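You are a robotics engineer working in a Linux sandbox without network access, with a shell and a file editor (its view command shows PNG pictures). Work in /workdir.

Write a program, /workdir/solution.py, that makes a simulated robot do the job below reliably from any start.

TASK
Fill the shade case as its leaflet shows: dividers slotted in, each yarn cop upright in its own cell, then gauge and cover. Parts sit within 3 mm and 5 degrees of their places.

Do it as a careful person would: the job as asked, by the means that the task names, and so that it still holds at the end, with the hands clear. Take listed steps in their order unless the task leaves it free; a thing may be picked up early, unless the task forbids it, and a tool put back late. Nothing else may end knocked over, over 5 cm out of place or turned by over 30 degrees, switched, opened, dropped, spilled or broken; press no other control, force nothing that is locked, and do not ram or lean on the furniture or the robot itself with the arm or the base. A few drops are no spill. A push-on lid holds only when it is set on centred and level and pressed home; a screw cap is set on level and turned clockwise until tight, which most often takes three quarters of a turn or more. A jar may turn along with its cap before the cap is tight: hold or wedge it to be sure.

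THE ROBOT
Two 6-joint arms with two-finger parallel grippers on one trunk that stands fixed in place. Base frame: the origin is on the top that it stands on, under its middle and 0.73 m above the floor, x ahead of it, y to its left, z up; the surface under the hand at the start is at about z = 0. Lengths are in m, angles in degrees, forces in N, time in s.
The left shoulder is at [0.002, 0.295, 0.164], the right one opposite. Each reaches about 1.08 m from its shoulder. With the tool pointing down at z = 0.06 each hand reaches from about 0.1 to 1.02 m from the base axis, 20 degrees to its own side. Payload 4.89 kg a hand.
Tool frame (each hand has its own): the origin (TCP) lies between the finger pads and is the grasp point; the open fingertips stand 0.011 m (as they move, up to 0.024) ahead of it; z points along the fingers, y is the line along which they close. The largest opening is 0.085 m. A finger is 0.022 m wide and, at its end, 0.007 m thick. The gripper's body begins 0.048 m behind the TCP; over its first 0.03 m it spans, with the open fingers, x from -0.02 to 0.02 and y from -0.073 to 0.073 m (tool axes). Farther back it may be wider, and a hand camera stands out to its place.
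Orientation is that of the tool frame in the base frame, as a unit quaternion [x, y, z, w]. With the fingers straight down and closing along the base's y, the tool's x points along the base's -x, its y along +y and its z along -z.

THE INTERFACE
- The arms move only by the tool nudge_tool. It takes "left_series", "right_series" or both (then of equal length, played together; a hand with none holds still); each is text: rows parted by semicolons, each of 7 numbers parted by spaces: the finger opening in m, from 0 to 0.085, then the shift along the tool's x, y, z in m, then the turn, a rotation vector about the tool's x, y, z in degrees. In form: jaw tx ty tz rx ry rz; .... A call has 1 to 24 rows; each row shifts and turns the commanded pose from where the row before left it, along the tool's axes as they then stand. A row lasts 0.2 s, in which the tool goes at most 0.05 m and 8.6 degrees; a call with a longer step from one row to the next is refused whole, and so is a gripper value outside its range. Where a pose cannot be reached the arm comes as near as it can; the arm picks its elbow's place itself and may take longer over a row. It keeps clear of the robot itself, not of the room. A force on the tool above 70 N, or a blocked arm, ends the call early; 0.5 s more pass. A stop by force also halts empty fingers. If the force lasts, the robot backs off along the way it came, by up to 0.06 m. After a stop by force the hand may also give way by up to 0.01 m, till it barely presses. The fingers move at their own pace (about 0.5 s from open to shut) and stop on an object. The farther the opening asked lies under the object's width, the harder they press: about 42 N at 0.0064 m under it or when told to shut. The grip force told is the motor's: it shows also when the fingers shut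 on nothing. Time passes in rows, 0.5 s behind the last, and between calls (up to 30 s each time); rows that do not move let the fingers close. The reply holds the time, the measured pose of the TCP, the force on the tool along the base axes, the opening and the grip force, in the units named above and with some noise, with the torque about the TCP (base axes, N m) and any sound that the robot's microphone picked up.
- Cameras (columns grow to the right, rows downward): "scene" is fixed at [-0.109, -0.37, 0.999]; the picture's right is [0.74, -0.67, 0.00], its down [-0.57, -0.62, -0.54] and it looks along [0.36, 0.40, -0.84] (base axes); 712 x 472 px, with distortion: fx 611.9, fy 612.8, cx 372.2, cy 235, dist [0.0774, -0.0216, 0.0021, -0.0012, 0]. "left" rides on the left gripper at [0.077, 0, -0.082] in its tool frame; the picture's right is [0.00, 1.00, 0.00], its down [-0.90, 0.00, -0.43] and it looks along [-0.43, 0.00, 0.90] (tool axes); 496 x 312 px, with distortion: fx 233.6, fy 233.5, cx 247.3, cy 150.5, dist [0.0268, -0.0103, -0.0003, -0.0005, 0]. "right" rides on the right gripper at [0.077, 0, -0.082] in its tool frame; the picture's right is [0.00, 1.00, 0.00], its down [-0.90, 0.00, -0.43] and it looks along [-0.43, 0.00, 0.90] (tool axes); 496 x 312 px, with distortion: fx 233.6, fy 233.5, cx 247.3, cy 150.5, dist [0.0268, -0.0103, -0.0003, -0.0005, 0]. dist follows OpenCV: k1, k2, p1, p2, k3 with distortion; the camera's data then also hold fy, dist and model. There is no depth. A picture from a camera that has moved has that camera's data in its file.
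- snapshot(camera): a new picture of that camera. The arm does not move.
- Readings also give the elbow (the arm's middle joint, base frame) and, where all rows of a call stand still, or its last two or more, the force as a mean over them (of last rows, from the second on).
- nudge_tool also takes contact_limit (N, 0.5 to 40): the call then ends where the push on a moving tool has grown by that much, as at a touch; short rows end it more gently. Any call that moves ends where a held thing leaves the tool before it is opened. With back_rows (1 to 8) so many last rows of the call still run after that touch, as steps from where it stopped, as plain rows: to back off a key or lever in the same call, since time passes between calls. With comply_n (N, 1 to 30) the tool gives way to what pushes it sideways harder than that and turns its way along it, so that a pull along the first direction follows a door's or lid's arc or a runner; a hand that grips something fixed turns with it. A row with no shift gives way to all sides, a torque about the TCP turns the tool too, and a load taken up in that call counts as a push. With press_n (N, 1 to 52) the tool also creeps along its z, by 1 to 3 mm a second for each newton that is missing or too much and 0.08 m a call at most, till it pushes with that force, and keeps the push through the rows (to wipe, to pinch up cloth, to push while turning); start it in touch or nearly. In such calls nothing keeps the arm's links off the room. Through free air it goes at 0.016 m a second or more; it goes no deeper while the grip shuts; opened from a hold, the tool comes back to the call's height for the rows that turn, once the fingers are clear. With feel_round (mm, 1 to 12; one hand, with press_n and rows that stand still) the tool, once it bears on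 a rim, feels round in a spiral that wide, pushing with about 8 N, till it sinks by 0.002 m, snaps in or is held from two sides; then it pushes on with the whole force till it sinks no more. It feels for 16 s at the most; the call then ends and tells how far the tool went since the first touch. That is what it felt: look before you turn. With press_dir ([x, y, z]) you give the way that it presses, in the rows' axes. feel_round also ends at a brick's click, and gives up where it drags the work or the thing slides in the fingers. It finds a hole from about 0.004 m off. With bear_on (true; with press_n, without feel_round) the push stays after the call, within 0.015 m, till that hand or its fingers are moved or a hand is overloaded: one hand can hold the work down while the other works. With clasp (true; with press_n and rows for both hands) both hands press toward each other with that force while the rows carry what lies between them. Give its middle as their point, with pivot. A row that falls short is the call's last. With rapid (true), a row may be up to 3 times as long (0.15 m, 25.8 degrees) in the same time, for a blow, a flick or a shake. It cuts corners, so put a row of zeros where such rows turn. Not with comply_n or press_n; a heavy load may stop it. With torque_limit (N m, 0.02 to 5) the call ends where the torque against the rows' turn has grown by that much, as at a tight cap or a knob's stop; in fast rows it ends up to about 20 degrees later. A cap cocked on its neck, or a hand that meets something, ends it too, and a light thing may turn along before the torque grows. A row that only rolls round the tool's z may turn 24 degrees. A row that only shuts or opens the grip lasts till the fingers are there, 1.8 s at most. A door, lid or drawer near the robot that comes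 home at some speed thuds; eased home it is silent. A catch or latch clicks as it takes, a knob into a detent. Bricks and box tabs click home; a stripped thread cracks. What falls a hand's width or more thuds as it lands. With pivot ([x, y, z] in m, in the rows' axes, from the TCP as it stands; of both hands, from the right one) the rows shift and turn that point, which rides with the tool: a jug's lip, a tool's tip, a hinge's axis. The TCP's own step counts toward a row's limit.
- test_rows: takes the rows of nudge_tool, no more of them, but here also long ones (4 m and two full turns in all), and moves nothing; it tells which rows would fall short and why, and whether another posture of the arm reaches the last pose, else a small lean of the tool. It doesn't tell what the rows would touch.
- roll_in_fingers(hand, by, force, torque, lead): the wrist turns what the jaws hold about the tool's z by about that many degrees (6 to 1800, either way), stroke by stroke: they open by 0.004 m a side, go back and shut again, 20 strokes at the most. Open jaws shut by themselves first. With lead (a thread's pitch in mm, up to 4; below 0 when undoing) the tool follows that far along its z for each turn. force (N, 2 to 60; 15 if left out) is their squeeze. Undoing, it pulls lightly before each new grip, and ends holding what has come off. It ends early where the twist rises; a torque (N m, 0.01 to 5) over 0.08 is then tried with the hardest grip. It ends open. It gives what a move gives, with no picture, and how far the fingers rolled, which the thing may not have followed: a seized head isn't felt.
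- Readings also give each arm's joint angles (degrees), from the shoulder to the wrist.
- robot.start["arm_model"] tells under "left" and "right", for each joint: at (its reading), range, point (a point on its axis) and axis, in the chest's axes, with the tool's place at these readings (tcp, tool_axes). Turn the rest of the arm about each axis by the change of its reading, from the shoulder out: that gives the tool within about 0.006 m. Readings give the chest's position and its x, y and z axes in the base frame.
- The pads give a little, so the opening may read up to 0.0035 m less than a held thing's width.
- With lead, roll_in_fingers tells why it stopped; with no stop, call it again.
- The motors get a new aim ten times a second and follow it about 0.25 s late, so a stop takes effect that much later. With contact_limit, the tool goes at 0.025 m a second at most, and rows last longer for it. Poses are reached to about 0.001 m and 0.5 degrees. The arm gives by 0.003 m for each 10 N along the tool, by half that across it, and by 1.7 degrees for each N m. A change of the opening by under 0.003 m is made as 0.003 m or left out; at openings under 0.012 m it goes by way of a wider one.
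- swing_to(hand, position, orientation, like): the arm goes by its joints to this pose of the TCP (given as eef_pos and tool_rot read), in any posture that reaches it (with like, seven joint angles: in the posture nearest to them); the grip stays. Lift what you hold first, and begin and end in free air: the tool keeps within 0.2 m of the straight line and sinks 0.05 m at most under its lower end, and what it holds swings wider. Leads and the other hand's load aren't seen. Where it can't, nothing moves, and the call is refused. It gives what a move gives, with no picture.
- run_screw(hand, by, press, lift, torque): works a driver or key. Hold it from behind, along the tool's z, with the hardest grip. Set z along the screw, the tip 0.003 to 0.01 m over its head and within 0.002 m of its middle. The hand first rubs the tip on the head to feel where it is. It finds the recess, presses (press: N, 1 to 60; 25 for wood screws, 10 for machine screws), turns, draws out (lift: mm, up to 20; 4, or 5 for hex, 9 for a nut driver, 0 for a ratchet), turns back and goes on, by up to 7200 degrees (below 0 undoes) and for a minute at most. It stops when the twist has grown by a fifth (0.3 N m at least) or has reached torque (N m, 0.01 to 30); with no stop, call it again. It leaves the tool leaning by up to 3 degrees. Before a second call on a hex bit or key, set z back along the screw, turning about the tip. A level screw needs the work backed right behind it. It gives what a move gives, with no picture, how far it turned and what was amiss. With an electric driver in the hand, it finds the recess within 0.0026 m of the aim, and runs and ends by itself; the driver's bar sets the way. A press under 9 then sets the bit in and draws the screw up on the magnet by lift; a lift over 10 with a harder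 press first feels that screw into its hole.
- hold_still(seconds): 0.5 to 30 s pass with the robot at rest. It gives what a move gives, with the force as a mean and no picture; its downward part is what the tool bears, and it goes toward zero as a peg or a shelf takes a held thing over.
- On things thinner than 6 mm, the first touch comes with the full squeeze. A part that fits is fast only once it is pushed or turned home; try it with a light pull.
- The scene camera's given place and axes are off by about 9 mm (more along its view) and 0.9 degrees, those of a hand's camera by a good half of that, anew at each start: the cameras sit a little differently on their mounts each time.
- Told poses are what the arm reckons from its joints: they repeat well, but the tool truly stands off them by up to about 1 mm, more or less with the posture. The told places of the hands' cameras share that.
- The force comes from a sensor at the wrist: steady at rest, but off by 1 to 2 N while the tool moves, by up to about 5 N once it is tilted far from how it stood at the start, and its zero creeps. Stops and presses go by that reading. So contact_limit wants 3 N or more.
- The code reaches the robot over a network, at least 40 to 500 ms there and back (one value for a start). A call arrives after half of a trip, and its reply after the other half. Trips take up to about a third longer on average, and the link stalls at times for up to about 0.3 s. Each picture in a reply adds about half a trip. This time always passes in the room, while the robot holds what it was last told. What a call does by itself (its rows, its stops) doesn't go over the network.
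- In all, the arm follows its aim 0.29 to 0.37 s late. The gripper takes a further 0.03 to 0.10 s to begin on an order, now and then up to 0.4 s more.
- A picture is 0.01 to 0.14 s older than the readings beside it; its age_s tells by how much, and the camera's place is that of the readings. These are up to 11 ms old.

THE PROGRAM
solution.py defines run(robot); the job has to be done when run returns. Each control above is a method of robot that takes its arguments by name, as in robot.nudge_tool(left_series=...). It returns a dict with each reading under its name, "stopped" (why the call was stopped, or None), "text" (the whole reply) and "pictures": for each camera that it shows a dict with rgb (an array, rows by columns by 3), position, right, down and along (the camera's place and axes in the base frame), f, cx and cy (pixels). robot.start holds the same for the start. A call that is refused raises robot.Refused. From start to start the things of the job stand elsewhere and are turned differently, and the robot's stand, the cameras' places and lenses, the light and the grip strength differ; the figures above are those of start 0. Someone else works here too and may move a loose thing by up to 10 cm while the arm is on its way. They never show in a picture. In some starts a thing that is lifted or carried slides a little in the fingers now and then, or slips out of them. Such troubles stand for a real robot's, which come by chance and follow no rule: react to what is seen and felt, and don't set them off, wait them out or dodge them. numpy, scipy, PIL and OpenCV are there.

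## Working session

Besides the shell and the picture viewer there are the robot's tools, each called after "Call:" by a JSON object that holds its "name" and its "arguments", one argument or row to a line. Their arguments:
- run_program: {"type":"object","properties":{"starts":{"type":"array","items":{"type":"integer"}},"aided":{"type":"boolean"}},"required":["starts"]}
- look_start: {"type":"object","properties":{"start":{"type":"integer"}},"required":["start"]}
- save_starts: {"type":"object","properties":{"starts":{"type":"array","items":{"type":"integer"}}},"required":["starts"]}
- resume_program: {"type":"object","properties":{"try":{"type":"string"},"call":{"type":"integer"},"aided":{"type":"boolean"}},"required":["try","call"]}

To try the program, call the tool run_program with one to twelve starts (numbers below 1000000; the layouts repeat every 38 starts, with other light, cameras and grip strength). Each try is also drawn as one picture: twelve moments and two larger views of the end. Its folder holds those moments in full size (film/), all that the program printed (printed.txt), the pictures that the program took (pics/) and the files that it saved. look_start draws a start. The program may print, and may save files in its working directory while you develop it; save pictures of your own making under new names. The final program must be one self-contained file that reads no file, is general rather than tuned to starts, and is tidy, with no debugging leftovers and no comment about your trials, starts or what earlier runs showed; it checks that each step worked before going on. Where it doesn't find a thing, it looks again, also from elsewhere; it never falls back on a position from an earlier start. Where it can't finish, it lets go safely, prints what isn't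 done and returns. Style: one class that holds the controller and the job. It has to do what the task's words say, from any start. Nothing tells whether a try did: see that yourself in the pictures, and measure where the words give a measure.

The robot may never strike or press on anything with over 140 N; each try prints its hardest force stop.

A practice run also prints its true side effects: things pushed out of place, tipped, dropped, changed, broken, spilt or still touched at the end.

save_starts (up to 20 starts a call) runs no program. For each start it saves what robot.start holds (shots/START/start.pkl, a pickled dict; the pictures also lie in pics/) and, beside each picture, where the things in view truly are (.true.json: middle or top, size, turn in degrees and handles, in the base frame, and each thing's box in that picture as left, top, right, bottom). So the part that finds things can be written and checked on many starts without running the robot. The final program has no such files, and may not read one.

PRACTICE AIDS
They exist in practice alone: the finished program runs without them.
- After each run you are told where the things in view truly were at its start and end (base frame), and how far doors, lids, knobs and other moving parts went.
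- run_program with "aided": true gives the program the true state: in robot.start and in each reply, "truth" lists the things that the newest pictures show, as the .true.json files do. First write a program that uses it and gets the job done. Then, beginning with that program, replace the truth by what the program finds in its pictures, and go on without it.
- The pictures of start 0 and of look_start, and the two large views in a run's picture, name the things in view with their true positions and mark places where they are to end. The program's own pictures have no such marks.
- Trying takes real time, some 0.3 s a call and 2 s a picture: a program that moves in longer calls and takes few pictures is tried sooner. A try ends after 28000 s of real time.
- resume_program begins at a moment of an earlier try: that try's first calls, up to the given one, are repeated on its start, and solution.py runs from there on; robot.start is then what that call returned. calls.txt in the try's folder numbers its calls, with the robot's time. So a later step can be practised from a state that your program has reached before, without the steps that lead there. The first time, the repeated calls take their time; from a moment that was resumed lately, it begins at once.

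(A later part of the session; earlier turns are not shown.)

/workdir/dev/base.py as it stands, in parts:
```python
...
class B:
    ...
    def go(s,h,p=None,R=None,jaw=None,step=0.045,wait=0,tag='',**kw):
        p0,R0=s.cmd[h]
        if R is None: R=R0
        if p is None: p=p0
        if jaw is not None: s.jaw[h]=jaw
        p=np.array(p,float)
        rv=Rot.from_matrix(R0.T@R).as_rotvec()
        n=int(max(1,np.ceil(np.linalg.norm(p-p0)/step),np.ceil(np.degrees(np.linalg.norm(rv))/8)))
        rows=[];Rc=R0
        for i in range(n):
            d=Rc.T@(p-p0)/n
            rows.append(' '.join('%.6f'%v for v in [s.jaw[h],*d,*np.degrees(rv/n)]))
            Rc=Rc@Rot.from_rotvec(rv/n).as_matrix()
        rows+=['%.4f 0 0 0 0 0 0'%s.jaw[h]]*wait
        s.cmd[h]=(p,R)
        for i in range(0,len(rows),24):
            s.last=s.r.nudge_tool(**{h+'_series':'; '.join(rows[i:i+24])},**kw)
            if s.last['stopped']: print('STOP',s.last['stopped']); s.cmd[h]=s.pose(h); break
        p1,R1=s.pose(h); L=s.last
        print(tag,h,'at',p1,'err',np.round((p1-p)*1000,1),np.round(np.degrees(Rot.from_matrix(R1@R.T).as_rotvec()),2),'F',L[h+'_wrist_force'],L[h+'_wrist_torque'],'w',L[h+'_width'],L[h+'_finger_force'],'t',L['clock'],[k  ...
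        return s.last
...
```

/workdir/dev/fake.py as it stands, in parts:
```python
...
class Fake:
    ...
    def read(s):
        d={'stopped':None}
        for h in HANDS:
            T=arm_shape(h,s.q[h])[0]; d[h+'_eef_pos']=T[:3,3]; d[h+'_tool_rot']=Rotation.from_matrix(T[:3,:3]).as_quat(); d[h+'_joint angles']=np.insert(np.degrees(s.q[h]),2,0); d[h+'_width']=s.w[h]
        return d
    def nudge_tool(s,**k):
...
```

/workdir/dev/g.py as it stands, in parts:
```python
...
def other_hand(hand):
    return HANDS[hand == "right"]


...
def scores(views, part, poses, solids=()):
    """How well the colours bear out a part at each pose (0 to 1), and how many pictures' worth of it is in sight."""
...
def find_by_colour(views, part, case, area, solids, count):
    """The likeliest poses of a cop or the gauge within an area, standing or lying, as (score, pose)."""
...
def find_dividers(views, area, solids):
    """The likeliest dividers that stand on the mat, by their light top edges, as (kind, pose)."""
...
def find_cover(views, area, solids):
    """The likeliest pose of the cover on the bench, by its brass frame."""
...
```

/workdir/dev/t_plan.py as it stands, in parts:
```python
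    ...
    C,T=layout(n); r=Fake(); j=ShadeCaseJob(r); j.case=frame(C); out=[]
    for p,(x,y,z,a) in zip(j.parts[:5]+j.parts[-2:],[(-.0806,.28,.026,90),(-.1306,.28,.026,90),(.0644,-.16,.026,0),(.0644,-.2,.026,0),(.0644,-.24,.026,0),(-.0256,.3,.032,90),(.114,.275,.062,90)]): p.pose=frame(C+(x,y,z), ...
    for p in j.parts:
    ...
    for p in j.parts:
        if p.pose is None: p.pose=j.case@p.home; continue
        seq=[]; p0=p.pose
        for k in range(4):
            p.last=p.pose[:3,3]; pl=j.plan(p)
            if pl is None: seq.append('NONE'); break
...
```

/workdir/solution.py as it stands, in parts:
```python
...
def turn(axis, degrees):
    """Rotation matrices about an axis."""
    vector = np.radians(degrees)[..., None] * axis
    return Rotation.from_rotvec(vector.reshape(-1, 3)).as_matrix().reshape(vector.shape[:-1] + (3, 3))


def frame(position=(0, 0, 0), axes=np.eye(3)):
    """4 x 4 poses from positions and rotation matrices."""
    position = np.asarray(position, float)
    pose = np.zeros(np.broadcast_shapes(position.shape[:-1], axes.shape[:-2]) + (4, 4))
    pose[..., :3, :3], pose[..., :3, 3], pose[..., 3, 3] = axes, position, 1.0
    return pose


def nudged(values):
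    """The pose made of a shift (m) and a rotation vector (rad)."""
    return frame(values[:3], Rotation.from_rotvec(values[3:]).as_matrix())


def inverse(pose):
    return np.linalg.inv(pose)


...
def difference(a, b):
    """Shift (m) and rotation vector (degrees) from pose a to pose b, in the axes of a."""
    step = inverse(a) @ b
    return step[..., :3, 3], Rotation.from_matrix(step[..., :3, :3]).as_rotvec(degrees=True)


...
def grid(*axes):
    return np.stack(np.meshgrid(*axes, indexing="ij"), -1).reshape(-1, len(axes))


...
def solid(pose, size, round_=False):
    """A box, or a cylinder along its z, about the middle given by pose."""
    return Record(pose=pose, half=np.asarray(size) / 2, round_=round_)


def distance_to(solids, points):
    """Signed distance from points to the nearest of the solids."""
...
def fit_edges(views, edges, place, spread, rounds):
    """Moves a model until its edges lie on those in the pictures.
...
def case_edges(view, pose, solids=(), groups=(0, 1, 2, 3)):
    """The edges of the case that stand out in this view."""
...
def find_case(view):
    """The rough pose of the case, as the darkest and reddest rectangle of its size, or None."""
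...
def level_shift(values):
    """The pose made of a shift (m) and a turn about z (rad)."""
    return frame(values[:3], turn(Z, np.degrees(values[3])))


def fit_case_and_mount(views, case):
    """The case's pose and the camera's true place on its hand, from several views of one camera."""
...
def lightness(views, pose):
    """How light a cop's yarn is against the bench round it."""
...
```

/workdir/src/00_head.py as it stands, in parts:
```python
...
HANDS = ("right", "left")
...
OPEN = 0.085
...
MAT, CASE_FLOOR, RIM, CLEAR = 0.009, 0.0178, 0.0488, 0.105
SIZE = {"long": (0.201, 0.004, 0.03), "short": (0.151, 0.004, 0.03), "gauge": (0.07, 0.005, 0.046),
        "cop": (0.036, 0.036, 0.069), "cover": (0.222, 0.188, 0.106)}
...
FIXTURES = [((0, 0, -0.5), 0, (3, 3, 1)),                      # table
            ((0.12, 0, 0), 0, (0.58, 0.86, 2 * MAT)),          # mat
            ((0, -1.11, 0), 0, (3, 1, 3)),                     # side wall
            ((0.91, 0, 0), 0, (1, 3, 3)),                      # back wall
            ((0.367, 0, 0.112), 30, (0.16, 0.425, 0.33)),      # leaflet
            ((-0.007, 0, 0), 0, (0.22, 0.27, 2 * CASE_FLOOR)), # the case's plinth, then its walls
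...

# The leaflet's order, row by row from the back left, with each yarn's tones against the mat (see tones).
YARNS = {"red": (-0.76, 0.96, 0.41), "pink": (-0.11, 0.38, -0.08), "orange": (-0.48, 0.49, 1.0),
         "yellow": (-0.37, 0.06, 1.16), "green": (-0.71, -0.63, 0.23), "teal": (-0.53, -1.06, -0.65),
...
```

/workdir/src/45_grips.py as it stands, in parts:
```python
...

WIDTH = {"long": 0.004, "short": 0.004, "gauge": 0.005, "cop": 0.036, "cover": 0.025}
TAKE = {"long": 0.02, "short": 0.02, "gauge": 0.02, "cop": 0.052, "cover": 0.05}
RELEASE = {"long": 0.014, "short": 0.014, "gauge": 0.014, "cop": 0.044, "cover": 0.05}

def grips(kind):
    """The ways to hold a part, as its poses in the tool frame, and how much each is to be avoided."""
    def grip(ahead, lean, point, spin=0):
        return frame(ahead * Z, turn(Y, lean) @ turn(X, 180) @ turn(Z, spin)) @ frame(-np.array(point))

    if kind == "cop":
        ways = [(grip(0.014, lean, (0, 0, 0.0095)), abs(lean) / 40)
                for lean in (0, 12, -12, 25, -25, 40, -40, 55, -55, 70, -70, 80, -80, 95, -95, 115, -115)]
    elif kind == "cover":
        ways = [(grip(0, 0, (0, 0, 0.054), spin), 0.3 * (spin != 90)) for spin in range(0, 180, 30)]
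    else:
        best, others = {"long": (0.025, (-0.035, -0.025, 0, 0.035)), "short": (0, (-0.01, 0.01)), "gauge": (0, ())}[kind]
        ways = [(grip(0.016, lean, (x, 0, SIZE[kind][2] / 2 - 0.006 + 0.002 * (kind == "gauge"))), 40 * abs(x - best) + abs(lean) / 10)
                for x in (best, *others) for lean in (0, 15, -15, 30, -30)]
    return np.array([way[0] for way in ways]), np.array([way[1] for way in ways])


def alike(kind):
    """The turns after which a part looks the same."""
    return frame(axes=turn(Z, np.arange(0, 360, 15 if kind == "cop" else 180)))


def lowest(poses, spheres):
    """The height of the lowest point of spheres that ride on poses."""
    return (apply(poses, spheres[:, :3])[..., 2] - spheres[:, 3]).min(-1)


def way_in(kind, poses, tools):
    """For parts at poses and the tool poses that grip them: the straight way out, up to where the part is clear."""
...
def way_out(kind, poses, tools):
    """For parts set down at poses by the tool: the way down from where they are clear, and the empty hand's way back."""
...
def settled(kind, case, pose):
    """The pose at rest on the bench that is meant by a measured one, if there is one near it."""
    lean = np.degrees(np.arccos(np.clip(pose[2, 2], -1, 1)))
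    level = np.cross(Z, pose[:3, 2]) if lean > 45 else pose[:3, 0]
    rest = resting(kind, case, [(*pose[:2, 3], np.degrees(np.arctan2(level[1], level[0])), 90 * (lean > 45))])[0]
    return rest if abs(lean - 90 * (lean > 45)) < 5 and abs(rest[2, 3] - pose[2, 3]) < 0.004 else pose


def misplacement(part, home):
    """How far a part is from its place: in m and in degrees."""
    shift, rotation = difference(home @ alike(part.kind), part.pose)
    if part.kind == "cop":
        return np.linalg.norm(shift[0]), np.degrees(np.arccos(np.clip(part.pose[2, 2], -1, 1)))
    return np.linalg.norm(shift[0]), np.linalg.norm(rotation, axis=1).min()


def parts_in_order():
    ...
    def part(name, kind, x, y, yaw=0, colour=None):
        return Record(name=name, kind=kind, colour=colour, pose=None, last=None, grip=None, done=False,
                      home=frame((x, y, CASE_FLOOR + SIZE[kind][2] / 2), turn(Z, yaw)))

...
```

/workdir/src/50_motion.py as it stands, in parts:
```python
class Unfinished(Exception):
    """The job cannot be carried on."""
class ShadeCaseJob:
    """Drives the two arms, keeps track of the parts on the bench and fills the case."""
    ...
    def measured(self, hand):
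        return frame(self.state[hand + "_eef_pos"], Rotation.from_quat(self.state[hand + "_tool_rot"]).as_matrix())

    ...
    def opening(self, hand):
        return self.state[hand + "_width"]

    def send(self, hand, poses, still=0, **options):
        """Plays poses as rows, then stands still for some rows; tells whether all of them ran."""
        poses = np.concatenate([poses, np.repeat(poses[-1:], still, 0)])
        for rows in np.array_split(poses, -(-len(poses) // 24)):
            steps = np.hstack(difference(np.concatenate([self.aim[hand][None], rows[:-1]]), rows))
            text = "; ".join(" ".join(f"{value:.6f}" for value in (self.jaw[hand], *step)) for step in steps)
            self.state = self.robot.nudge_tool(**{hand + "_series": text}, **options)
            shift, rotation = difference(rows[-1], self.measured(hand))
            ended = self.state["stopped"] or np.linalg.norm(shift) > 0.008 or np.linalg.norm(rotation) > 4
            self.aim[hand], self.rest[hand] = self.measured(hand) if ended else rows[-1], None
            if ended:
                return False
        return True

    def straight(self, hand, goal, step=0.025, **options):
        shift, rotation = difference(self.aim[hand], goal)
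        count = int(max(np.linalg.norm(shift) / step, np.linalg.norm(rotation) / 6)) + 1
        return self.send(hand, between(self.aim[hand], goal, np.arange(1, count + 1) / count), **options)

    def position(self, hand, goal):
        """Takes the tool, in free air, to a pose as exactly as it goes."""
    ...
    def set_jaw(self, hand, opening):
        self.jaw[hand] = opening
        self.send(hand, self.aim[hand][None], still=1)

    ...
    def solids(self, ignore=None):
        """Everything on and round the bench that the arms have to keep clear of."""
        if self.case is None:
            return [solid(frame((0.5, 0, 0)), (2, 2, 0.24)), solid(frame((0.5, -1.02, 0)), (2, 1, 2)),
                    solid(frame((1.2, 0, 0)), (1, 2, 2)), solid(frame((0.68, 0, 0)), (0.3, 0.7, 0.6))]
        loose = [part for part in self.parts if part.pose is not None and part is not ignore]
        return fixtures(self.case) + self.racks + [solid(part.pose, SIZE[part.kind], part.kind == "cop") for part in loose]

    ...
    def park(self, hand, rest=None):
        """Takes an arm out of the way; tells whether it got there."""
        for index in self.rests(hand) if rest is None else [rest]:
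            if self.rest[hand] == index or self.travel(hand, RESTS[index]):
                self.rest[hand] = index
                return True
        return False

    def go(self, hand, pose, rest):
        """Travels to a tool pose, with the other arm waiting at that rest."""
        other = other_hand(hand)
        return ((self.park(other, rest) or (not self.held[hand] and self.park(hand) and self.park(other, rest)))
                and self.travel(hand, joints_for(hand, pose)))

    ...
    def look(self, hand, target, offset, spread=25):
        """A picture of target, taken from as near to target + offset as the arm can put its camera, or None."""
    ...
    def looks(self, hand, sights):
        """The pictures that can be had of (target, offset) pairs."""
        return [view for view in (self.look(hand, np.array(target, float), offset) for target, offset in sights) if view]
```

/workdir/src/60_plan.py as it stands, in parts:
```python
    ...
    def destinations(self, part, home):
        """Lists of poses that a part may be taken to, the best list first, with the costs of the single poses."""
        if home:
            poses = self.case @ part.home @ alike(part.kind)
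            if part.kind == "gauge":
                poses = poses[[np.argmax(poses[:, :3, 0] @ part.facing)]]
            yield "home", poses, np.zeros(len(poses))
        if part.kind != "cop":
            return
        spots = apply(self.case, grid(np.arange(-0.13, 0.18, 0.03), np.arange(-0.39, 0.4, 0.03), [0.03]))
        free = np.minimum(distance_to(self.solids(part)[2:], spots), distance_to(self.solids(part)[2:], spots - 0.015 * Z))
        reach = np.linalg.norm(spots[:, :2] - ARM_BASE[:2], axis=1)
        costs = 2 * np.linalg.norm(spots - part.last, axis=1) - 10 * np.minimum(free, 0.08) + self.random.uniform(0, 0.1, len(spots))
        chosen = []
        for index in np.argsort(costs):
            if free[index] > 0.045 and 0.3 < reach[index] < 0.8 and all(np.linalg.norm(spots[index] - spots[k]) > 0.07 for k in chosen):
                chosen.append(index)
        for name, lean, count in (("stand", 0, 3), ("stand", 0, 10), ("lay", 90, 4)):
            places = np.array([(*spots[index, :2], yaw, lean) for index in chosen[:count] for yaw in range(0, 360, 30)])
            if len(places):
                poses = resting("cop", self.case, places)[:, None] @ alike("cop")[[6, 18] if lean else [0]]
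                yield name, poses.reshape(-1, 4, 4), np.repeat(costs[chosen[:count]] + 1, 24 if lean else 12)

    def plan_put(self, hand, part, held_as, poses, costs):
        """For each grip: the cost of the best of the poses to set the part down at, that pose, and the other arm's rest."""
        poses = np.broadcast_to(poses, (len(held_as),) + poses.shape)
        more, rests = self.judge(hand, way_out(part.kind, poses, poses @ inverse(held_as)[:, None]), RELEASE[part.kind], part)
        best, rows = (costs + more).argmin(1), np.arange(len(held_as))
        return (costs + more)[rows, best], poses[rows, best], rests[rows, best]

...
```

View /workdir/dev/v/t.png

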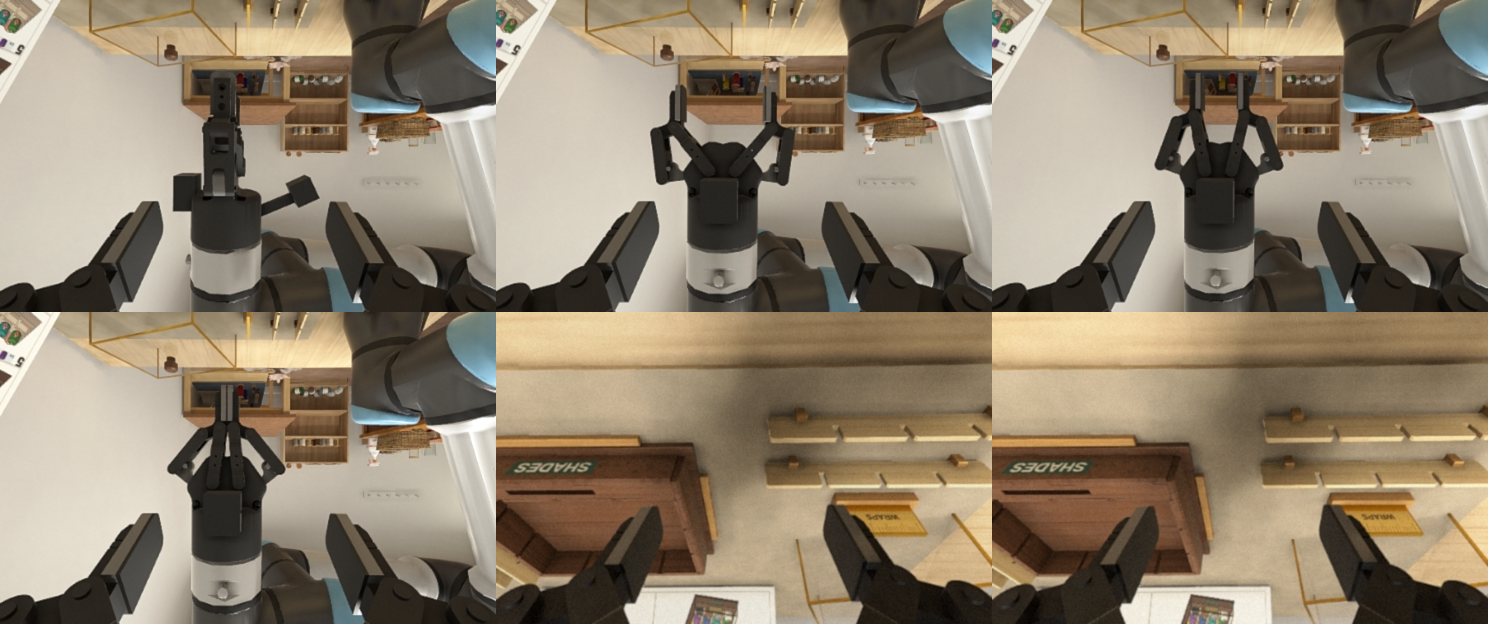

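```bash
cd /workdir && grep -h "mean" runs/009_start0/solution.py runs/013_start0/solution.py | grep -i force | head -5 && python - <<'EOF'
import re
def sub(f,a,b):
    s=open(f).read(); assert a in s,(f,a); open(f,'w').write(s.replace(a,b,1))
f='src/45_grips.py'
sub(f,'RELEASE = {"long": 0.014, "short": 0.014, "gauge": 0.014,','RELEASE = {"long": 0.014, "short": 0.014, "gauge": 0.0125,')
sub(f,'''    return np.array([way[0] for way in ways]), np.array([way[1] for way in ways])
''','''    if kind != "cop":
        ways += [(held_as @ HALF_TURN, dislike) for held_as, dislike in ways]
    return np.array([way[0] for way in ways]), np.array([way[1] for way in ways])
''')
sub(f,'''def alike(kind):
    """The turns after which a part looks the same."""
    return frame(axes=turn(Z, np.arange(0, 360, 15 if kind == "cop" else 180)))
''','''def alike(kind):
    """The turns about its own axis that make no difference to a part."""
    return frame(axes=turn(Z, np.arange(0, 360, 15 if kind == "cop" else 360)))


def shapes(kind, pose, shrink=0.0):
    """The solids that make up a part."""
    if kind == "cover":
        return [solid(pose @ frame(-0.014 * Z), (*SIZE[kind][:2], 0.078)), solid(pose, (0.025, 0.025, SIZE[kind][2]), True)]
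    return [solid(pose, np.subtract(SIZE[kind], shrink * (kind == "cop")), kind == "cop")]
''')
sub(f,'difference(home @ alike(part.kind), part.pose)','difference(np.array([home, home @ HALF_TURN]), part.pose)')
sub(f,'WIDTH = {','HALF_TURN = frame(axes=turn(Z, 180))\nWIDTH = {')
sub(f,'pose=None, last=None, grip=None, done=False,','pose=None, last=None, grip=None, done=False, racked=True,')
f='src/50_motion.py'
sub(f,'''[solid(part.pose, SIZE[part.kind], part.kind == "cop") for part in loose]''','''[shape for part in loose for shape in shapes(part.kind, part.pose, 0.006 * part.done)]''')
sub(f,'''            self.state = self.robot.nudge_tool(**{hand + "_series": text}, **options)
''','''            try:
                self.state = self.robot.nudge_tool(**{hand + "_series": text}, **options)
            except self.robot.Refused:
                return False
''')
f='src/60_plan.py'
sub(f,'''        if home:
            poses = self.case @ part.home @ alike(part.kind)
            if part.kind == "gauge":
                poses = poses[[np.argmax(poses[:, :3, 0] @ part.facing)]]
            yield "home", poses, np.zeros(len(poses))
        if part.kind != "cop":
            return
''','''        if part.kind != "cop":
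            poses = self.case @ part.home @ np.array([np.eye(4), HALF_TURN])
            yield "home", poses, (poses[:, :3, 0] @ part.last[:3, 0] < 0) * (np.inf if part.kind == "gauge" else 2.0)
            return
        if home:
            yield "home", self.case @ part.home @ alike("cop"), np.zeros(len(alike("cop")))
''')
sub(f,'np.linalg.norm(spots - part.last, axis=1)','np.linalg.norm(spots - part.last[:3, 3], axis=1)')
EOF
cat > src/70_track.py <<'EOF'

    # ------------------------------------------------------------ keeping track of the parts

    def calibrate(self):
        """Finds the case and, on it, how each camera truly sits on its hand."""
        for attempt in range(6):
            view = self.look("right", np.array([0.35, 0.0, 0.03]) + self.random.normal(0, 0.04, 3) * [1, 1, 0] * (attempt > 0),
                             (-0.05, -0.05, 0.45))
            self.case = find_case(view) if view else None
            if self.case is not None:
                break
        else:
            raise Unfinished("the case was not found")
        for hand in HANDS[::-1]:
            for attempt in range(4):
                offsets = np.array(CASE_VIEWS) @ turn(Z, 50 * attempt) * [1, 1 if hand == "right" else -1, 1]
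                views = self.looks(hand, [(self.case[:3, 3] + 0.03 * Z, offset) for offset in offsets])
                case, mount, share = fit_case_and_mount(views, self.case) if len(views) > 3 else (None, None, 0)
                if share > 0.5:
                    self.case, self.mount[hand] = case, mount
                    break
            else:
                raise Unfinished(f"the {hand} camera could not be calibrated")

    def survey(self):
        """Looks over the whole bench and finds all the parts."""
        views = []
        for hand in HANDS:
            views += self.looks(hand, [(self.case[:3, 3] + (x, y, 0.03), offset) for x, y, offset in BENCH_VIEWS[hand]])
        self.identify(views, np.repeat(self.case[:2, 3], 2) + BENCH)
        self.find_missing()

    def find_missing(self):
        """Looks, from more and more places, for the parts whose places are not known."""
        for attempt in range(8):
            missing = [part for part in self.parts if part.pose is None]
            if not missing:
                return
            if missing[0].last is not None and attempt < 5:
                spots, reach = [missing[0].last[:3, 3] * [1, 1, 0]] * 3, 0.14 + 0.04 * attempt
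            else:
                spots = grid(*np.linspace(BENCH[::2], BENCH[1::2], 7)[1::2].T, [0]) + self.case[:3, 3]
                reach = 0.2
            views = []
            for number, spot in enumerate(spots):
                spot = spot + self.random.normal(0, 0.015 * min(attempt, 3), 3) * [1, 1, 0] + 0.03 * Z
                offset = turn(Z, 120 * number + 70 * attempt) @ (0.11, 0, 0.25 + 0.02 * min(attempt, 3))
                nearer = HANDS[int(spot[1] > 0.15) ^ (attempt % 3 == 2)]
                view = self.look(nearer, spot, offset) or self.look(other_hand(nearer), spot, offset)
                views += [view] if view else []
            if views:
                self.identify(views, np.stack([np.min(spots, 0)[:2] - reach, np.max(spots, 0)[:2] + reach], 1).ravel())
        missing = [part.name for part in self.parts if part.pose is None]
        if missing:
            raise Unfinished("not found: " + ", ".join(missing))

    def identify(self, views, area):
        """Searches an area in the pictures for the parts whose places are not known."""
        def missing(kind):
            return [part for part in self.parts if part.kind == kind and part.pose is None]

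        def accept(part, fit):
            if fit.tried > 25 and distance_to(self.solids()[5:], fit.pose[:3, 3]) > (0.012 if part.kind == "cop" else 0.002):
                flipped = part.kind != "cop" and fit.pose[:3, 0] @ (Y if part.last is None else part.last[:3, 0]) < 0
                part.pose = part.last = settled(part.kind, self.case, fit.pose @ HALF_TURN if flipped else fit.pose)

        level = [0.004, 0.004, 0.001, 0.003, 0.003, 0.03]
        for part in missing("cover"):
            fit = fit_part(views, part, find_cover(views, area, self.solids()[2:]), level, self.solids()[2:])
            if fit.share > 0.55:
                accept(part, fit)
        if missing("long") + missing("short"):
            for kind, pose in find_dividers(views, area, self.solids()[2:] + [solid(self.case, (0.19, 0.22, 0.09))]):
                fit = fit_part(views, Record(kind=kind), pose, level, self.solids()[2:])
                if fit.share > 0.6 and missing(kind):
                    accept(missing(kind)[0], fit)
        for kind in ("cop", "gauge"):
            found = []
            for part in missing(kind):
                for score, pose in find_by_colour(views, part, self.case, area, self.solids()[2:], 4):
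                    if score > 0.3:
                        fit = fit_part(views, part, pose, level[:3] + [0.03] * 3, self.solids()[2:])
                        found += [(score * fit.share, part, fit)] if self.fits_shade(views, part, fit.pose) else []
            for mark, part, fit in sorted(found, key=lambda candidate: -candidate[0]):
                if part.pose is None and mark > 0.19 and fit.share > 0.42:
                    accept(part, fit)

    @staticmethod
    def fits_shade(views, part, pose):
        """Tells white, grey and black apart, which differ in lightness alone."""
        low, high = {"white": (0.1, 9), "grey": (-0.6, 0.1), "black": (-9, -0.6)}.get(part.colour, (None, None))
        return low is None or low < lightness(views, pose) < high

    def confirm(self, views, part):
        """Measures a part anew where it is thought to be; tells whether it is there."""
        solids = self.solids(part)[2:]
        propped = 0.05 < abs(part.pose[2, 2]) < 0.99
        spread = [0.004, 0.004, 0.003, 0.1, 0.1, 0.1] if propped else [0.004, 0.004, 0.0003, 0.002, 0.002, 0.06]
        fit = fit_part(views, part, part.pose, spread, solids, rounds=((8, 4), (0, 3), (0, 2)))
        there = fit.tried > 15 and fit.share > 0.45
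        if there and part.kind == "cop":
            there = scores(views, part, fit.pose[None], solids)[0][0] > 0.2
        if there:
            part.pose = part.last = fit.pose
        return there

    def check_around(self, view, centre):
        """Forgets the places of the loose cops near a point that the picture shows to be gone."""
        for part in self.parts:
            if part.kind == "cop" and part.pose is not None and not part.done and np.linalg.norm(part.pose[:3, 3] - centre) < 0.2:
                score, worth = scores([view], part, part.pose[None], self.solids(part)[2:])
                if worth[0] > 0.7 and score[0] < 0.08:
                    part.pose = None

    def case_in(self, views, solids=()):
        """The case's pose as these pictures show it, which takes out the arm's small errors in that posture."""
        solids = self.solids()[len(FIXTURES):] + list(solids)
        values, met, _ = fit_edges(views, lambda view, pose: case_edges(view, pose, solids),
                                   lambda values, view: (self.case @ level_shift(values), view.pose),
                                   [0.001, 0.001, 0.0002, 0.004], ((0, 3), (0, 2), (0, 1.5)))
        return self.case @ level_shift(values) if met > 30 else self.case

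    def verify(self, views, part):
        """Measures a part that should be at its place, and marks it as done if it is."""
        home = self.case_in(views) @ part.home
        if part.kind == "cop":
            there = self.confirm(views, part)
        else:
            spread = [0.003] * 3 + [0.02] * 3 if part.kind == "cover" else [0.0005, 0.0005, 0.003, 0.002, 0.03, 0.003]
            fit = fit_part(views, part, part.pose, spread, self.solids(part)[2:], home[:3, :3])
            there, part.pose = fit.tried > 15 and fit.share > 0.4, fit.pose
        shift, angle = misplacement(part, home)
        part.done = there and shift < 0.002 and angle < 3
        if not there:
            part.pose = None
EOF
cat > src/80_job.py <<'EOF'

    # ------------------------------------------------------------ picking and placing

    def holding(self, hand):
        """Tells whether the hand still has its part; if not, the part's place is no longer known."""
        part = self.held[hand]
        if part and abs(self.opening(hand) - WIDTH[part.kind] + 0.001) > (0.002 if WIDTH[part.kind] < 0.01 else 0.0038):
            part.last = frame((self.measured(hand) @ part.grip)[:3, 3], part.last[:3, :3])
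            self.held[hand] = None
        return self.held[hand] is not None

    def pick(self, part, plan):
        """Takes a part and lifts it clear; tells whether the hand has it."""
        def way():
            return way_in(part.kind, part.pose @ plan.turned, part.pose @ plan.turned @ inverse(plan.grip))

        hand, expected = plan.hand, part.pose
        self.jaw[hand] = TAKE[part.kind]
        if not self.go(hand, way()[3], plan.rest):
            return False
        view = self.snap(hand)
        if not self.confirm([view], part):
            part.pose = None
        self.check_around(view, expected[:3, 3])
        if any(other.pose is None for other in self.parts) or np.linalg.norm((part.pose - expected)[:3, 3]) > 0.005:
            return False
        grasp, _, _, hover, clear = way()
        if not (self.position(hand, hover) and self.straight(hand, grasp, contact_limit=5)):
            self.straight(hand, hover)
            part.pose = None
            return False
        self.set_jaw(hand, max(WIDTH[part.kind] - 0.0075, 0))
        slip = inverse(self.measured(hand)) @ part.pose @ plan.turned
        part.grip = frame(slip[:3, 3] * [1, 0, 1], turn(Y, np.degrees(np.arctan2(-slip[0, 2], -slip[2, 2])
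                                                                      - np.arctan2(-plan.grip[0, 2], -plan.grip[2, 2])))
                          @ plan.grip[:3, :3])
        if part.racked and part.kind not in ("cop", "cover"):
            self.racks.append(solid(part.pose @ frame((0, 0, 0.003 - SIZE[part.kind][2] / 2)), (SIZE[part.kind][0], 0.024, 0.018)))
        part.pose, part.racked, part.done, self.held[hand] = None, False, False, part
        if self.holding(hand) and self.straight(hand, grasp @ frame(-0.012 * Z), 0.004):
            self.straight(hand, clear, 0.015)
        if not self.holding(hand):
            self.set_jaw(hand, TAKE[part.kind])
            self.straight(hand, hover)
        return self.holding(hand)

    def measure_grip(self, view, part):
        """Measures how a part sits in the fingers; tells whether that is about as it was thought to."""
        spread = {"cop": [0.002, 0.0005, 0.001, 0.003, 0.03, 0.003], "cover": [0.001, 0.001, 0.001, 0.01, 0.02, 0.02]}
        fit = fit_part([view], part, view.tool @ part.grip, spread.get(part.kind, [0.002, 0.0005, 0.0003, 0.002, 0.002, 0.005]),
                       axes=view.tool[:3, :3], rounds=((6, 4), (0, 3), (0, 2)))
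        shift, rotation = difference(view.tool @ part.grip, fit.pose)
        if fit.share > 0.4:
            part.grip = inverse(view.tool) @ fit.pose
        return np.linalg.norm(shift) < 0.004 and np.linalg.norm(rotation) < 4

    def put(self, hand, part, home):
        """Sets the held part down: at its place if that can be done with this grip, or else somewhere handier."""
        for attempt in range(6):
            for name, poses, costs in self.destinations(part, home):
                cost, target, rest = (values[0] for values in self.plan_put(hand, part, part.grip[None], poses, costs))
                if cost < (np.inf if part.kind != "cop" or attempt > 1 else 6):
                    break
            else:
                continue
            arrived = self.go(hand, way_out(part.kind, target, target @ inverse(part.grip))[0], rest)
            if not self.holding(hand):
                return
            if not arrived:
                continue
            view = self.snap(hand)
            if not self.measure_grip(view, part):
                continue
            if name == "home":
                target = self.case_in([view], shapes(part.kind, view.tool @ part.grip)) @ inverse(self.case) @ target
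            way = way_out(part.kind, target, target @ inverse(part.grip))
            down = self.set_down(hand, way) if part.kind in ("cop", "cover") else self.slot_in(hand, part, target)
            if not self.holding(hand):
                self.straight(hand, way[0])
                return
            if down:
                self.release(hand, part, way, name == "home")
                return
            self.straight(hand, frame(0.04 * Z) @ self.aim[hand], 0.005)
        raise Unfinished(f"the {part.name} could not be set down")

    def set_down(self, hand, way):
        """Lowers a part until it touches; tells whether that was at the expected height."""
        if self.position(hand, way[0]):
            self.straight(hand, frame(-0.005 * Z) @ way[2], contact_limit=4)
        return self.measured(hand)[2, 3] - way[2][2, 3] < 0.005

    def release(self, hand, part, way, home):
        """Lets go of a part that has been set down, draws the hand back and measures where the part is."""
        part.pose = part.last = self.measured(hand) @ part.grip
        if part.kind == "cop":
            part.pose = part.last = settled("cop", self.case, part.pose)
        self.held[hand] = None
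        self.set_jaw(hand, RELEASE[part.kind])
        shift = frame((self.aim[hand] - way[2])[:3, 3])
        for pose, step in zip(way[3:], (0.007, 0.015, 0.025)):
            self.straight(hand, shift @ pose, step)
        if home and part.kind == "cop":
            self.set_jaw(hand, OPEN)
            self.verify([self.snap(hand)], part)
        elif home:
            aside = part.pose[:3, 1] * np.sign(part.pose[:3, 1] @ (-1, -1, 0)) * 0.12 + 0.19 * Z
            self.verify(self.looks(hand, [(part.pose[:3, 3], aside)]) or [self.snap(hand)], part)

    def wrench(self, hand):
        return np.r_[self.state.get(hand + "_mean force", self.state[hand + "_wrist_force"]), self.state[hand + "_wrist_torque"]]

    def slot_in(self, hand, part, target):
        """Feels a divider or the gauge into its grooves, first the end under the camera; tells whether it went home.

        The place of its lower edge is told by five lengths from the grooves' mouth: along it, the two ends sideways
        and the two ends' heights. The loads on it are told in the same way.
        """
        length, _, height = SIZE[part.kind]
        depth = RIM - target[2, 3] + height / 2
        lower_edge = frame(-height / 2 * Z) @ (np.eye(4) if part.grip[0, 0] > 0 else HALF_TURN)
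        mouth = frame(depth * Z) @ target @ lower_edge
        to_pose = np.array([[1, 0, 0, 0, 0], [0, 0.5, 0.5, 0, 0], [0, 0, 0, 0.5, 0.5], [0, 0, 0, 0, 0],
                            [0, 0, 0, -1 / length, 1 / length], [0, 1 / length, -1 / length, 0, 0]])

        def tool(place):
            return mouth @ nudged(to_pose @ place) @ inverse(part.grip @ lower_edge)

        def move(place, step=0.002):
            self.straight(hand, tool(place), step / 2, still=2)
            force, torque = (self.wrench(hand) - unloaded).reshape(2, 3)
            torque = torque + np.cross((self.measured(hand) - mouth)[:3, 3], force)
            return np.r_[force @ mouth[:3, :3], torque @ mouth[:3, :3]] @ to_pose

        def give_way(place, load):
            place[:3] += np.array([0.00015, 0.0003, 0.0003]) * (load[:3] - np.clip(load[:3], -0.7, 0.7))

        def enter(place, end):
            swings, load = [0.0015, -0.0015, 0.0025, -0.0025, 0.0035, -0.0035, 0.005, -0.005], np.zeros(5)
            while load[3 + end] > 1.7 or place[3 + end] > -0.004:
                if load[3 + end] <= 1.7:
                    place[3 + end:] -= 0.0012 if place[3 + end] < 0.002 else place[3 + end] - 0.001
                elif swings and self.holding(hand):
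                    place[1 + end] = swings.pop(0)
                    load = move(place, 0.001)
                else:
                    return False
                give_way(place, load)
                load = move(place)
            return True

        inset, tilt = (0.002, 0.004) if part.kind == "gauge" else (0.001, 0.008)
        place = np.array([-inset, 0, 0, 0.003, 0.003 + tilt])
        if not (self.straight(hand, frame(0.01 * Z) @ tool(place), 0.015) and self.position(hand, tool(place))):
            return False
        self.send(hand, self.aim[hand][None], still=2)
        unloaded = self.wrench(hand)
        if not enter(place, 0):
            return False
        for _ in range(8):
            place[0] += 0.0007
            if move(place)[0] < -1.5:
                break
        place[0] -= 0.0004
        if not enter(place, 1):
            return False
        wiggles, load = 0, np.zeros(5)
        while self.holding(hand) and wiggles < 8:
            reached = mouth[2, 3] - (self.measured(hand) @ part.grip @ lower_edge)[2, 3]
            push = load[3:].sum()
            if push > 5 and reached > depth - 0.003:
                return True
            if push > 5:
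                wiggles += 1
                circle = (0.0008 + 0.0002 * wiggles) * (turn(Z, np.arange(0, 720, 60)) @ X)
                self.send(hand, np.array([tool(place + (x, y, y * (-1) ** (wiggles // 3), 0, 0)) for x, y, _ in circle]))
            elif place[3:].mean() < -depth - 0.008:
                return False
            else:
                place[3:] = place[3:].mean() - 0.003
            give_way(place, load)
            load = move(place)
        return False

    # ------------------------------------------------------------ the job

    def make_room(self, part):
        """Moves aside the nearest cop that may be in the way of taking a part; tells whether there was one."""
        others = [other for other in self.parts if other.kind == "cop" and not other.done and other is not part]
        gaps = [distance_to(shapes(part.kind, part.pose), other.pose[:3, 3]) for other in others]
        for index in np.argsort(gaps):
            plan = self.plan(others[index], False) if gaps[index] < 0.1 else None
            if plan:
                if self.pick(others[index], plan):
                    self.put(plan.hand, others[index], False)
                return True
        return False

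    def install(self, part):
        """Brings a part to its place, by as many picks as it takes."""
        for _ in range(14):
            self.find_missing()
            if part.done:
                return
            plan = self.plan(part)
            if plan is None and not self.make_room(part):
                raise Unfinished(f"the {part.name} cannot be reached")
            if plan and self.pick(part, plan):
                self.put(plan.hand, part, True)
        raise Unfinished(f"the {part.name} would not stay in its place")

    def inspect(self):
        """Measures all that is in the case once more; tells whether all of it is in place."""
        views = self.looks("right", [(self.case[:3, 3] + 0.06 * Z, offset) for offset in CASE_VIEWS[:4]])
        for part in self.parts:
            if part.kind == "cop" and views:
                self.verify(views, part)
        return all(part.done for part in self.parts[:-1])

    def let_go(self):
        """Lowers whatever is still held onto what is under it, and takes both hands away."""
        for hand in HANDS:
            if self.held[hand]:
                above, kind = self.aim[hand], self.held[hand].kind
                self.straight(hand, frame(-0.3 * Z) @ above, contact_limit=4)
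                self.held[hand] = None
                self.set_jaw(hand, RELEASE[kind])
                self.straight(hand, above, 0.01)
            self.park(hand)

    def run(self):
        try:
            self.calibrate()
            self.survey()
            for _ in range(3):
                for part in self.parts[:-1]:
                    self.install(part)
                if self.inspect():
                    break
            self.install(self.parts[-1])
        except (Unfinished, self.robot.Refused) as reason:
            print(f"Stopped: {reason}.")
        self.let_go()
        undone = [part.name for part in self.parts if not part.done]
        print("Not done: " + ", ".join(undone) + "." if undone else "The case is filled and covered.")


def run(robot):
    ShadeCaseJob(robot).run()
EOF
python - <<'EOF'
def sub(f,a,b):
    s=open(f).read(); assert a in s,(f,a); open(f,'w').write(s.replace(a,b,1))
sub('/workdir/src/00_head.py','''
# The leaflet's order''','''
# Where the cameras look from: offsets from the case, and spots in the case's frame with an offset from each.
CASE_VIEWS = [(0.1, 0.1, 0.2), (-0.1, 0.12, 0.2), (-0.08, -0.14, 0.18), (0.1, -0.12, 0.2), (0, 0, 0.2)]
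BENCH = np.array([-0.33, 0.3, -0.64, 0.6])
BENCH_VIEWS = {"right": [(0.15, -0.02, (-0.1, 0, 0.33)), (0.1, -0.2, (-0.02, 0.12, 0.28)), (0.1, -0.36, (-0.08, 0.02, 0.33)),
                         (-0.12, -0.42, (0.18, 0.06, 0.3)), (-0.05, -0.25, (0.03, -0.03, 0.32)), (-0.18, -0.2, (0.14, 0.05, 0.31)),
                         (-0.17, 0.03, (0.1, 0, 0.33))],
               "left": [(-0.07, 0.29, (0.1, 0.05, 0.26)), (-0.07, 0.29, (-0.02, -0.12, 0.24)), (0.11, 0.32, (-0.06, 0.06, 0.36)),
                        (0.12, 0.12, (-0.08, 0.06, 0.33))]}

# The leaflet's order''')
EOF
cat > dev/tail.py <<'EOF'


# ======================= dev only
import pickle, time, functools, os, traceback
np.set_printoptions(suppress=True, precision=1, linewidth=220)
_LOG = open('log.txt', 'w')
def log(*a): print(*a, file=_LOG, flush=True)
_fit_part = fit_part
LASTFIT = [None]
def fit_part(*a, **k):
    LASTFIT[0] = _fit_part(*a, **k); return LASTFIT[0]
def _lean(g): return np.degrees(np.arctan2(g[0, 2], -g[2, 2]))
class Spy:
    def __init__(s, robot): s.r = robot; s.Refused = robot.Refused; s.start = robot.start; s.n = 0; s.truth = []; s.clock = 0
    def __getattr__(s, name):
        def call(**k):
            s.n += 1
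            try: r = getattr(s.r, name)(**k)
            except s.r.Refused as e: log('   REFUSED', str(e)[:200]); raise
            s.clock = r.get('clock', s.clock)
            if name == 'snapshot': s.truth = r.get('truth', [])
            t = r['text']
            if r['stopped'] and 'changed by as much' not in r['stopped']: log('   STOP', s.n, r['stopped'][:200])
            for line in t.split('\n'):
                if 'sound' in line.lower() or 'thud' in line.lower() or 'click' in line.lower(): log('   SOUND', s.n, line[:150])
            return r
        return call
class Dev(ShadeCaseJob):
    nview = 0; verbose = False
    def T(s): return f'[{s.robot.n} {s.robot.clock:.0f}s]'
    def err(s, part, pose):
        key = {'cop': f'{part.colour} yarn', 'long': 'long div', 'short': 'short div', 'gauge': 'gauge', 'cover': 'cover'}[part.kind]
        c = [t for t in s.robot.truth if key in t['name']]
        if not c or pose is None: return ''
        t = min(c, key=lambda t: np.linalg.norm(pose[:3, 3] - t['centre']))
        return f"err{(pose[:3, 3] - t['centre']) * 1e3} tilt{t['tilt']}/{np.degrees(np.arccos(np.clip(pose[2, 2], -1, 1))):.0f}"
    def F(s): f = LASTFIT[0]; return f'sh{f.share:.2f}/{f.tried}'
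    def snap(s, hand):
        v = super().snap(hand); s.nview += 1; v.n = s.nview
        d = {k: getattr(v, k) for k in ('rgb', 'told', 'tool', 'focal', 'centre', 'dist', 'robot', 'pose', 'n')}
        d.update(hand=hand, case=s.case, truth=s.robot.truth, parts=[vars(p).copy() for p in s.parts], racks=[vars(r) for r in s.racks], held=s.held[hand] and s.held[hand].name)
        pickle.dump(d, open(f'v{s.nview:03d}.pkl', 'wb')); return v
    def calibrate(s):
        super().calibrate(); log(s.T(), 'case', s.case[:3, 3] * 1e3, f'{np.degrees(s.case[1, 0]):.2f}', [np.r_[s.mount[h][:3, 3] * 1e3] for h in HANDS])
    def identify(s, views, area):
        m = [p for p in s.parts if p.pose is None]; t = time.process_time(); super().identify(views, area)
        log(s.T(), f'identify v{views[0].n}-{views[-1].n} cpu{time.process_time() - t:.0f}', 'missing:', [p.name for p in m if p.pose is None],
            *([f'{p.name} {p.pose[:3, 3] * 1e3} z{p.pose[2, 2]:.2f}' for p in m if p.pose is not None] if len(m) < 6 else []))
    def plan(s, part, home=True):
        t = time.process_time(); p = super().plan(part, home)
        log(s.T(), 'PLAN', part.name, part.pose[:3, 3] * 1e3, p and f'{p.hand} {p.to} lean{_lean(p.grip):.0f} cost{p.cost:.1f}', f'cpu{time.process_time() - t:.1f}'); return p
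    def travel(s, hand, goal):
        r = super().travel(hand, goal)
        if not r: log('   travel failed', hand, s.T())
        return r
    def confirm(s, views, part):
        p = part.pose; r = super().confirm(views, part)
        log(f'   confirm v{views[-1].n}', part.name, bool(r), s.F(), 'moved', (LASTFIT[0].pose - p)[:3, 3] * 1e3, s.err(part, LASTFIT[0].pose)); return r
    def check_around(s, view, centre):
        b = [p for p in s.parts if p.pose is not None]; super().check_around(view, centre)
        for p in b:
            if p.pose is None: log('   GONE', p.name)
    def pick(s, part, plan):
        r = super().pick(part, plan); log('   pick', r, f'w{s.opening(plan.hand) * 1e3:.1f}', s.state[plan.hand + '_finger_force']); return r
    def measure_grip(s, view, part):
        g = part.grip; r = super().measure_grip(view, part); n = inverse(view.tool) @ LASTFIT[0].pose
        log(f'   grip v{view.n}', bool(r), s.F(), (n - g)[:3, 3] * 1e3, f'{_lean(n) - _lean(g):.1f}', s.err(part, view.tool @ part.grip)); return r
    def set_down(s, hand, way):
        r = super().set_down(hand, way); log('   down', bool(r), (s.measured(hand) - way[2])[:3, 3] * 1e3); return r
    def slot_in(s, hand, part, target):
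        n = s.robot.n; s.verbose = (part, target); r = super().slot_in(hand, part, target); s.verbose = False
        log('   slot', r, 'calls', s.robot.n - n, (s.measured(hand) @ part.grip - target)[:3, 3] * 1e3); return r
    def wrench(s, hand):
        w = super().wrench(hand)
        if s.verbose:
            import sys; L = sys._getframe(1).f_locals
            if 'place' in L and 'unloaded' in L and 'step' in L:
                f, t = (w - L['unloaded']).reshape(2, 3); m = L['mouth']; t = t + np.cross((s.measured(hand) - m)[:3, 3], f)
                sh, ro = difference(m, s.measured(hand) @ s.verbose[0].grip @ frame(-SIZE[s.verbose[0].kind][2] / 2 * Z) @ (np.eye(4) if s.verbose[0].grip[0, 0] > 0 else HALF_TURN))
                log('      .', L['place'] * 1e3, 'is', np.linalg.pinv(L['to_pose']) @ np.r_[sh, np.radians(ro)] * 1e3, 'load', np.r_[f @ m[:3, :3], t @ m[:3, :3]] @ L['to_pose'])
        return w
    def verify(s, views, part):
        super().verify(views, part); p = LASTFIT[0].pose
        log(f'   verify v{views[-1].n}', part.name, bool(part.done), s.F(), (p - s.case @ part.home)[:3, 3] * 1e3, s.err(part, p))
def run(robot):
    j = Dev(Spy(robot))
    try: j.run()
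    except Exception: log(traceback.format_exc()); print(traceback.format_exc()[-300:])
    log(j.T(), 'END', [p.name for p in j.parts if not p.done])
EOF
cat > dev/build.sh <<'EOF'
#!/bin/bash
cd /workdir; if [ "$1" = final ]; then cat src/*.py > solution.py; else cat src/*.py dev/tail.py $1 > solution.py; fi; python -c "import ast;ast.parse(open('solution.py').read())" && wc -l solution.py
EOF
chmod +x dev/build.sh; dev/build.sh
sed -i 's/p.last=p.pose\[:3,3\]/p.last=p.pose/; s/; p.facing=Y//; s/        p.pose=j.case@p.home$/        p.pose=j.case@p.home; p.done=True/' dev/t_plan.py; cd dev; python t_plan.py "[0,2]"
```

```text
    F=[rows(z,z)['right_wrist_force']+j.state['right_wrist_torque'] for i in range(6)]; print(np.std(F,0)*[1,1,1,100,100,100],np.mean(F,0))
1563 solution.py
0 595 ['red(0.40,-0.41,lie) rl115/13.4 ls70/10.0 rh0/1.5', 'gauge(0.33,0.39,up) NONE']
2 654 ['yellow(0.44,-0.45,lie) rl-115/13.0 rs70/8.3 rh0/1.3', 'purple(0.12,-0.02,lie) rl-115/13.4 ls70/6.0 rh0/1.2', 'gauge(0.33,0.34,up) NONE']
Counter({'rhome': 33, 'rlay': 3, 'lstand': 2, 'lhome': 1, 'rstand': 1}) 13.466708421707153/workdir/dev/g.py:1041: RuntimeWarning: invalid value encountered in multiply
  yield "home", poses, (poses[:, :3, 0] @ part.last[:3, 0] < 0) * (np.inf if part.kind == "gauge" else 2.0)
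```

```bash
cd /workdir && grep -rh "mean force\|mean_force" runs/*/printed.txt runs/*/solution.py | head -3 | cut -c1-600; sed -i 's/(poses\[:, :3, 0\] @ part.last\[:3, 0\] < 0) \* (np.inf if part.kind == "gauge" else 2.0)/np.where(poses[:, :3, 0] @ part.last[:3, 0] > 0, 0, np.inf if part.kind == "gauge" else 2)/' src/60_plan.py; dev/build.sh; cd dev; python t_plan.py "[0]" 
```

```text
left_mean force: [0.58, -0.39, 0.88]
right_mean force: [0.0, 0.01, 0.04]
right_mean force: [-0.78, 0.06, -0.24]
1563 solution.py
0 621 ['red(0.40,-0.41,lie) rl115/13.4 ls70/10.0 rh0/1.5']
Counter({'rhome': 17, 'rlay': 1, 'lstand': 1, 'lhome': 1}) 6.434619903564453
```

Call:
{"name": "run_program", "arguments": {
  "starts": [0,5],
  "aided": true
}}

```text
start 0: the program ran to its end; ended at 656 s after 377 calls; force stops 0; side effects: none; picture: runs/015_start0/film.png
truly, at the start (base frame, m): long divider middle [0.225, 0.37, 0.026], turned -90.0 degrees; long divider middle [0.275, 0.37, 0.026], turned -90.0 degrees; short divider middle [0.42, -0.07, 0.026], turned 0.0 degrees; short divider middle [0.42, -0.11, 0.026], turned 0.0 degrees; short divider middle [0.42, -0.15, 0.026], turned 0.0 degrees; red yarn cop middle [0.402, -0.405, 0.018], turned -1.0 degrees; pink yarn cop middle [0.202, -0.013, 0.044], turned 88.0 degrees; orange yarn cop middle [0.491, -0.263, 0.044], turned -149.0 degrees; yellow yarn cop middle [0.434, -0.221, 0.044], turned -90.0 degrees; green yarn cop middle [0.28, -0.339, 0.044], turned 48.0 degrees; teal yarn cop middle [0.375, -0.276, 0.044], turned -100.0 degrees; blue yarn cop middle [0.296, -0.084, 0.044], turned 159.0 degrees; purple yarn cop middle [0.229, -0.272, 0.044], turned 177.0 degrees; white yarn cop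 middle [0.524, 0.003, 0.044], turned 31.0 degrees; grey yarn cop middle [0.298, -0.157, 0.044], turned -118.0 degrees; brown yarn cop middle [0.498, -0.203, 0.044], turned -12.0 degrees
truly, at the end (base frame, m): long divider middle [0.329, 0.09, 0.032], turned -90.0 degrees; long divider middle [0.379, 0.09, 0.032], turned -90.0 degrees; short divider middle [0.354, 0.039, 0.032], turned 0.0 degrees; short divider middle [0.354, 0.09, 0.032], turned 0.0 degrees; short divider middle [0.354, 0.14, 0.032], turned 0.0 degrees; red yarn cop middle [0.315, -0.24, 0.027], turned -91.0 degrees; pink yarn cop middle [0.202, -0.013, 0.044], turned 88.0 degrees; orange yarn cop middle [0.491, -0.263, 0.044], turned -148.0 degrees; yellow yarn cop middle [0.434, -0.221, 0.044], turned -90.0 degrees; green yarn cop middle [0.28, -0.339, 0.044], turned 48.0 degrees; teal yarn cop middle [0.375, -0.276, 0.044], turned -100.0 degrees; blue yarn cop middle [0.296, -0.084, 0.044], turned 160.0 degrees; purple yarn cop middle [0.229, -0.272, 0.044], turned 177.0 degrees; white yarn cop middle [0.524, 0.003, 0.044], turned 31.0 degrees; grey yarn cop middle [0.298, -0.157, 0.044], turned -118.0 degrees; brown yarn cop middle [0.498, -0.203, 0.044], turned -12.0 degrees
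Stopped: the red cop would not stay in its place.
Not done: red cop, pink cop, orange cop, yellow cop, green cop, teal cop, blue cop, purple cop, white cop, grey cop, brown cop, black cop, gauge, cover.

start 5: the program ran to its end; ended at 1062 s after 601 calls; force stops 0; side effects: none; picture: runs/015_start5/film.png
truly, at the start (base frame, m): long divider middle [0.176, 0.27, 0.026], turned -90.0 degrees; long divider middle [0.226, 0.27, 0.026], turned -90.0 degrees; short divider middle [0.371, -0.17, 0.026], turned 0.0 degrees; short divider middle [0.371, -0.21, 0.026], turned 0.0 degrees; short divider middle [0.371, -0.25, 0.026], turned 0.0 degrees; red yarn cop middle [0.422, -0.495, 0.018], turned -2.0 degrees; pink yarn cop middle [0.142, 0.032, 0.044], turned 47.0 degrees; orange yarn cop middle [0.249, -0.253, 0.044], turned -90.0 degrees; yellow yarn cop middle [0.464, -0.101, 0.044], turned 157.0 degrees; green yarn cop middle [0.075, -0.195, 0.018], turned 93.0 degrees; teal yarn cop middle [0.173, -0.395, 0.044], turned 32.0 degrees; blue yarn cop middle [0.168, -0.032, 0.044], turned 177.0 degrees; purple yarn cop middle [0.479, -0.287, 0.044], turned 104.0 degrees; white yarn cop middle [0.376, -0.408, 0.044], turned -104.0 degrees; grey yarn cop middle [0.193, -0.207, 0.044], turned -52.0 degrees; brown yarn cop middle [0.163, -0.126, 0.044], turned 89.0 degrees
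truly, at the end (base frame, m): long divider middle [0.281, -0.009, 0.032], turned -90.0 degrees; long divider middle [0.331, -0.01, 0.032], turned -90.0 degrees; short divider middle [0.306, -0.01, 0.032], turned 0.0 degrees; short divider middle [0.306, 0.04, 0.032], turned 0.0 degrees; short divider middle [0.306, -0.059, 0.032], turned 0.0 degrees; red yarn cop middle [0.475, -0.399, 0.027], turned 0.0 degrees; pink yarn cop middle [0.142, 0.032, 0.044], turned 47.0 degrees; orange yarn cop middle [0.249, -0.253, 0.044], turned -90.0 degrees; yellow yarn cop middle [0.464, -0.101, 0.044], turned 157.0 degrees; green yarn cop middle [0.075, -0.195, 0.018], turned 93.0 degrees; teal yarn cop middle [0.173, -0.395, 0.044], turned 32.0 degrees; blue yarn cop middle [0.168, -0.032, 0.044], turned 177.0 degrees; purple yarn cop middle [0.479, -0.287, 0.044], turned 104.0 degrees; white yarn cop middle [0.376, -0.408, 0.044], turned -104.0 degrees; grey yarn cop middle [0.193, -0.207, 0.044], turned -52.0 degrees; brown yarn cop middle [0.163, -0.126, 0.044], turned 89.0 degrees
Stopped: the red cop would not stay in its place.
Not done: red cop, pink cop, orange cop, yellow cop, green cop, teal cop, blue cop, purple cop, white cop, grey cop, brown cop, black cop, gauge, cover.
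```

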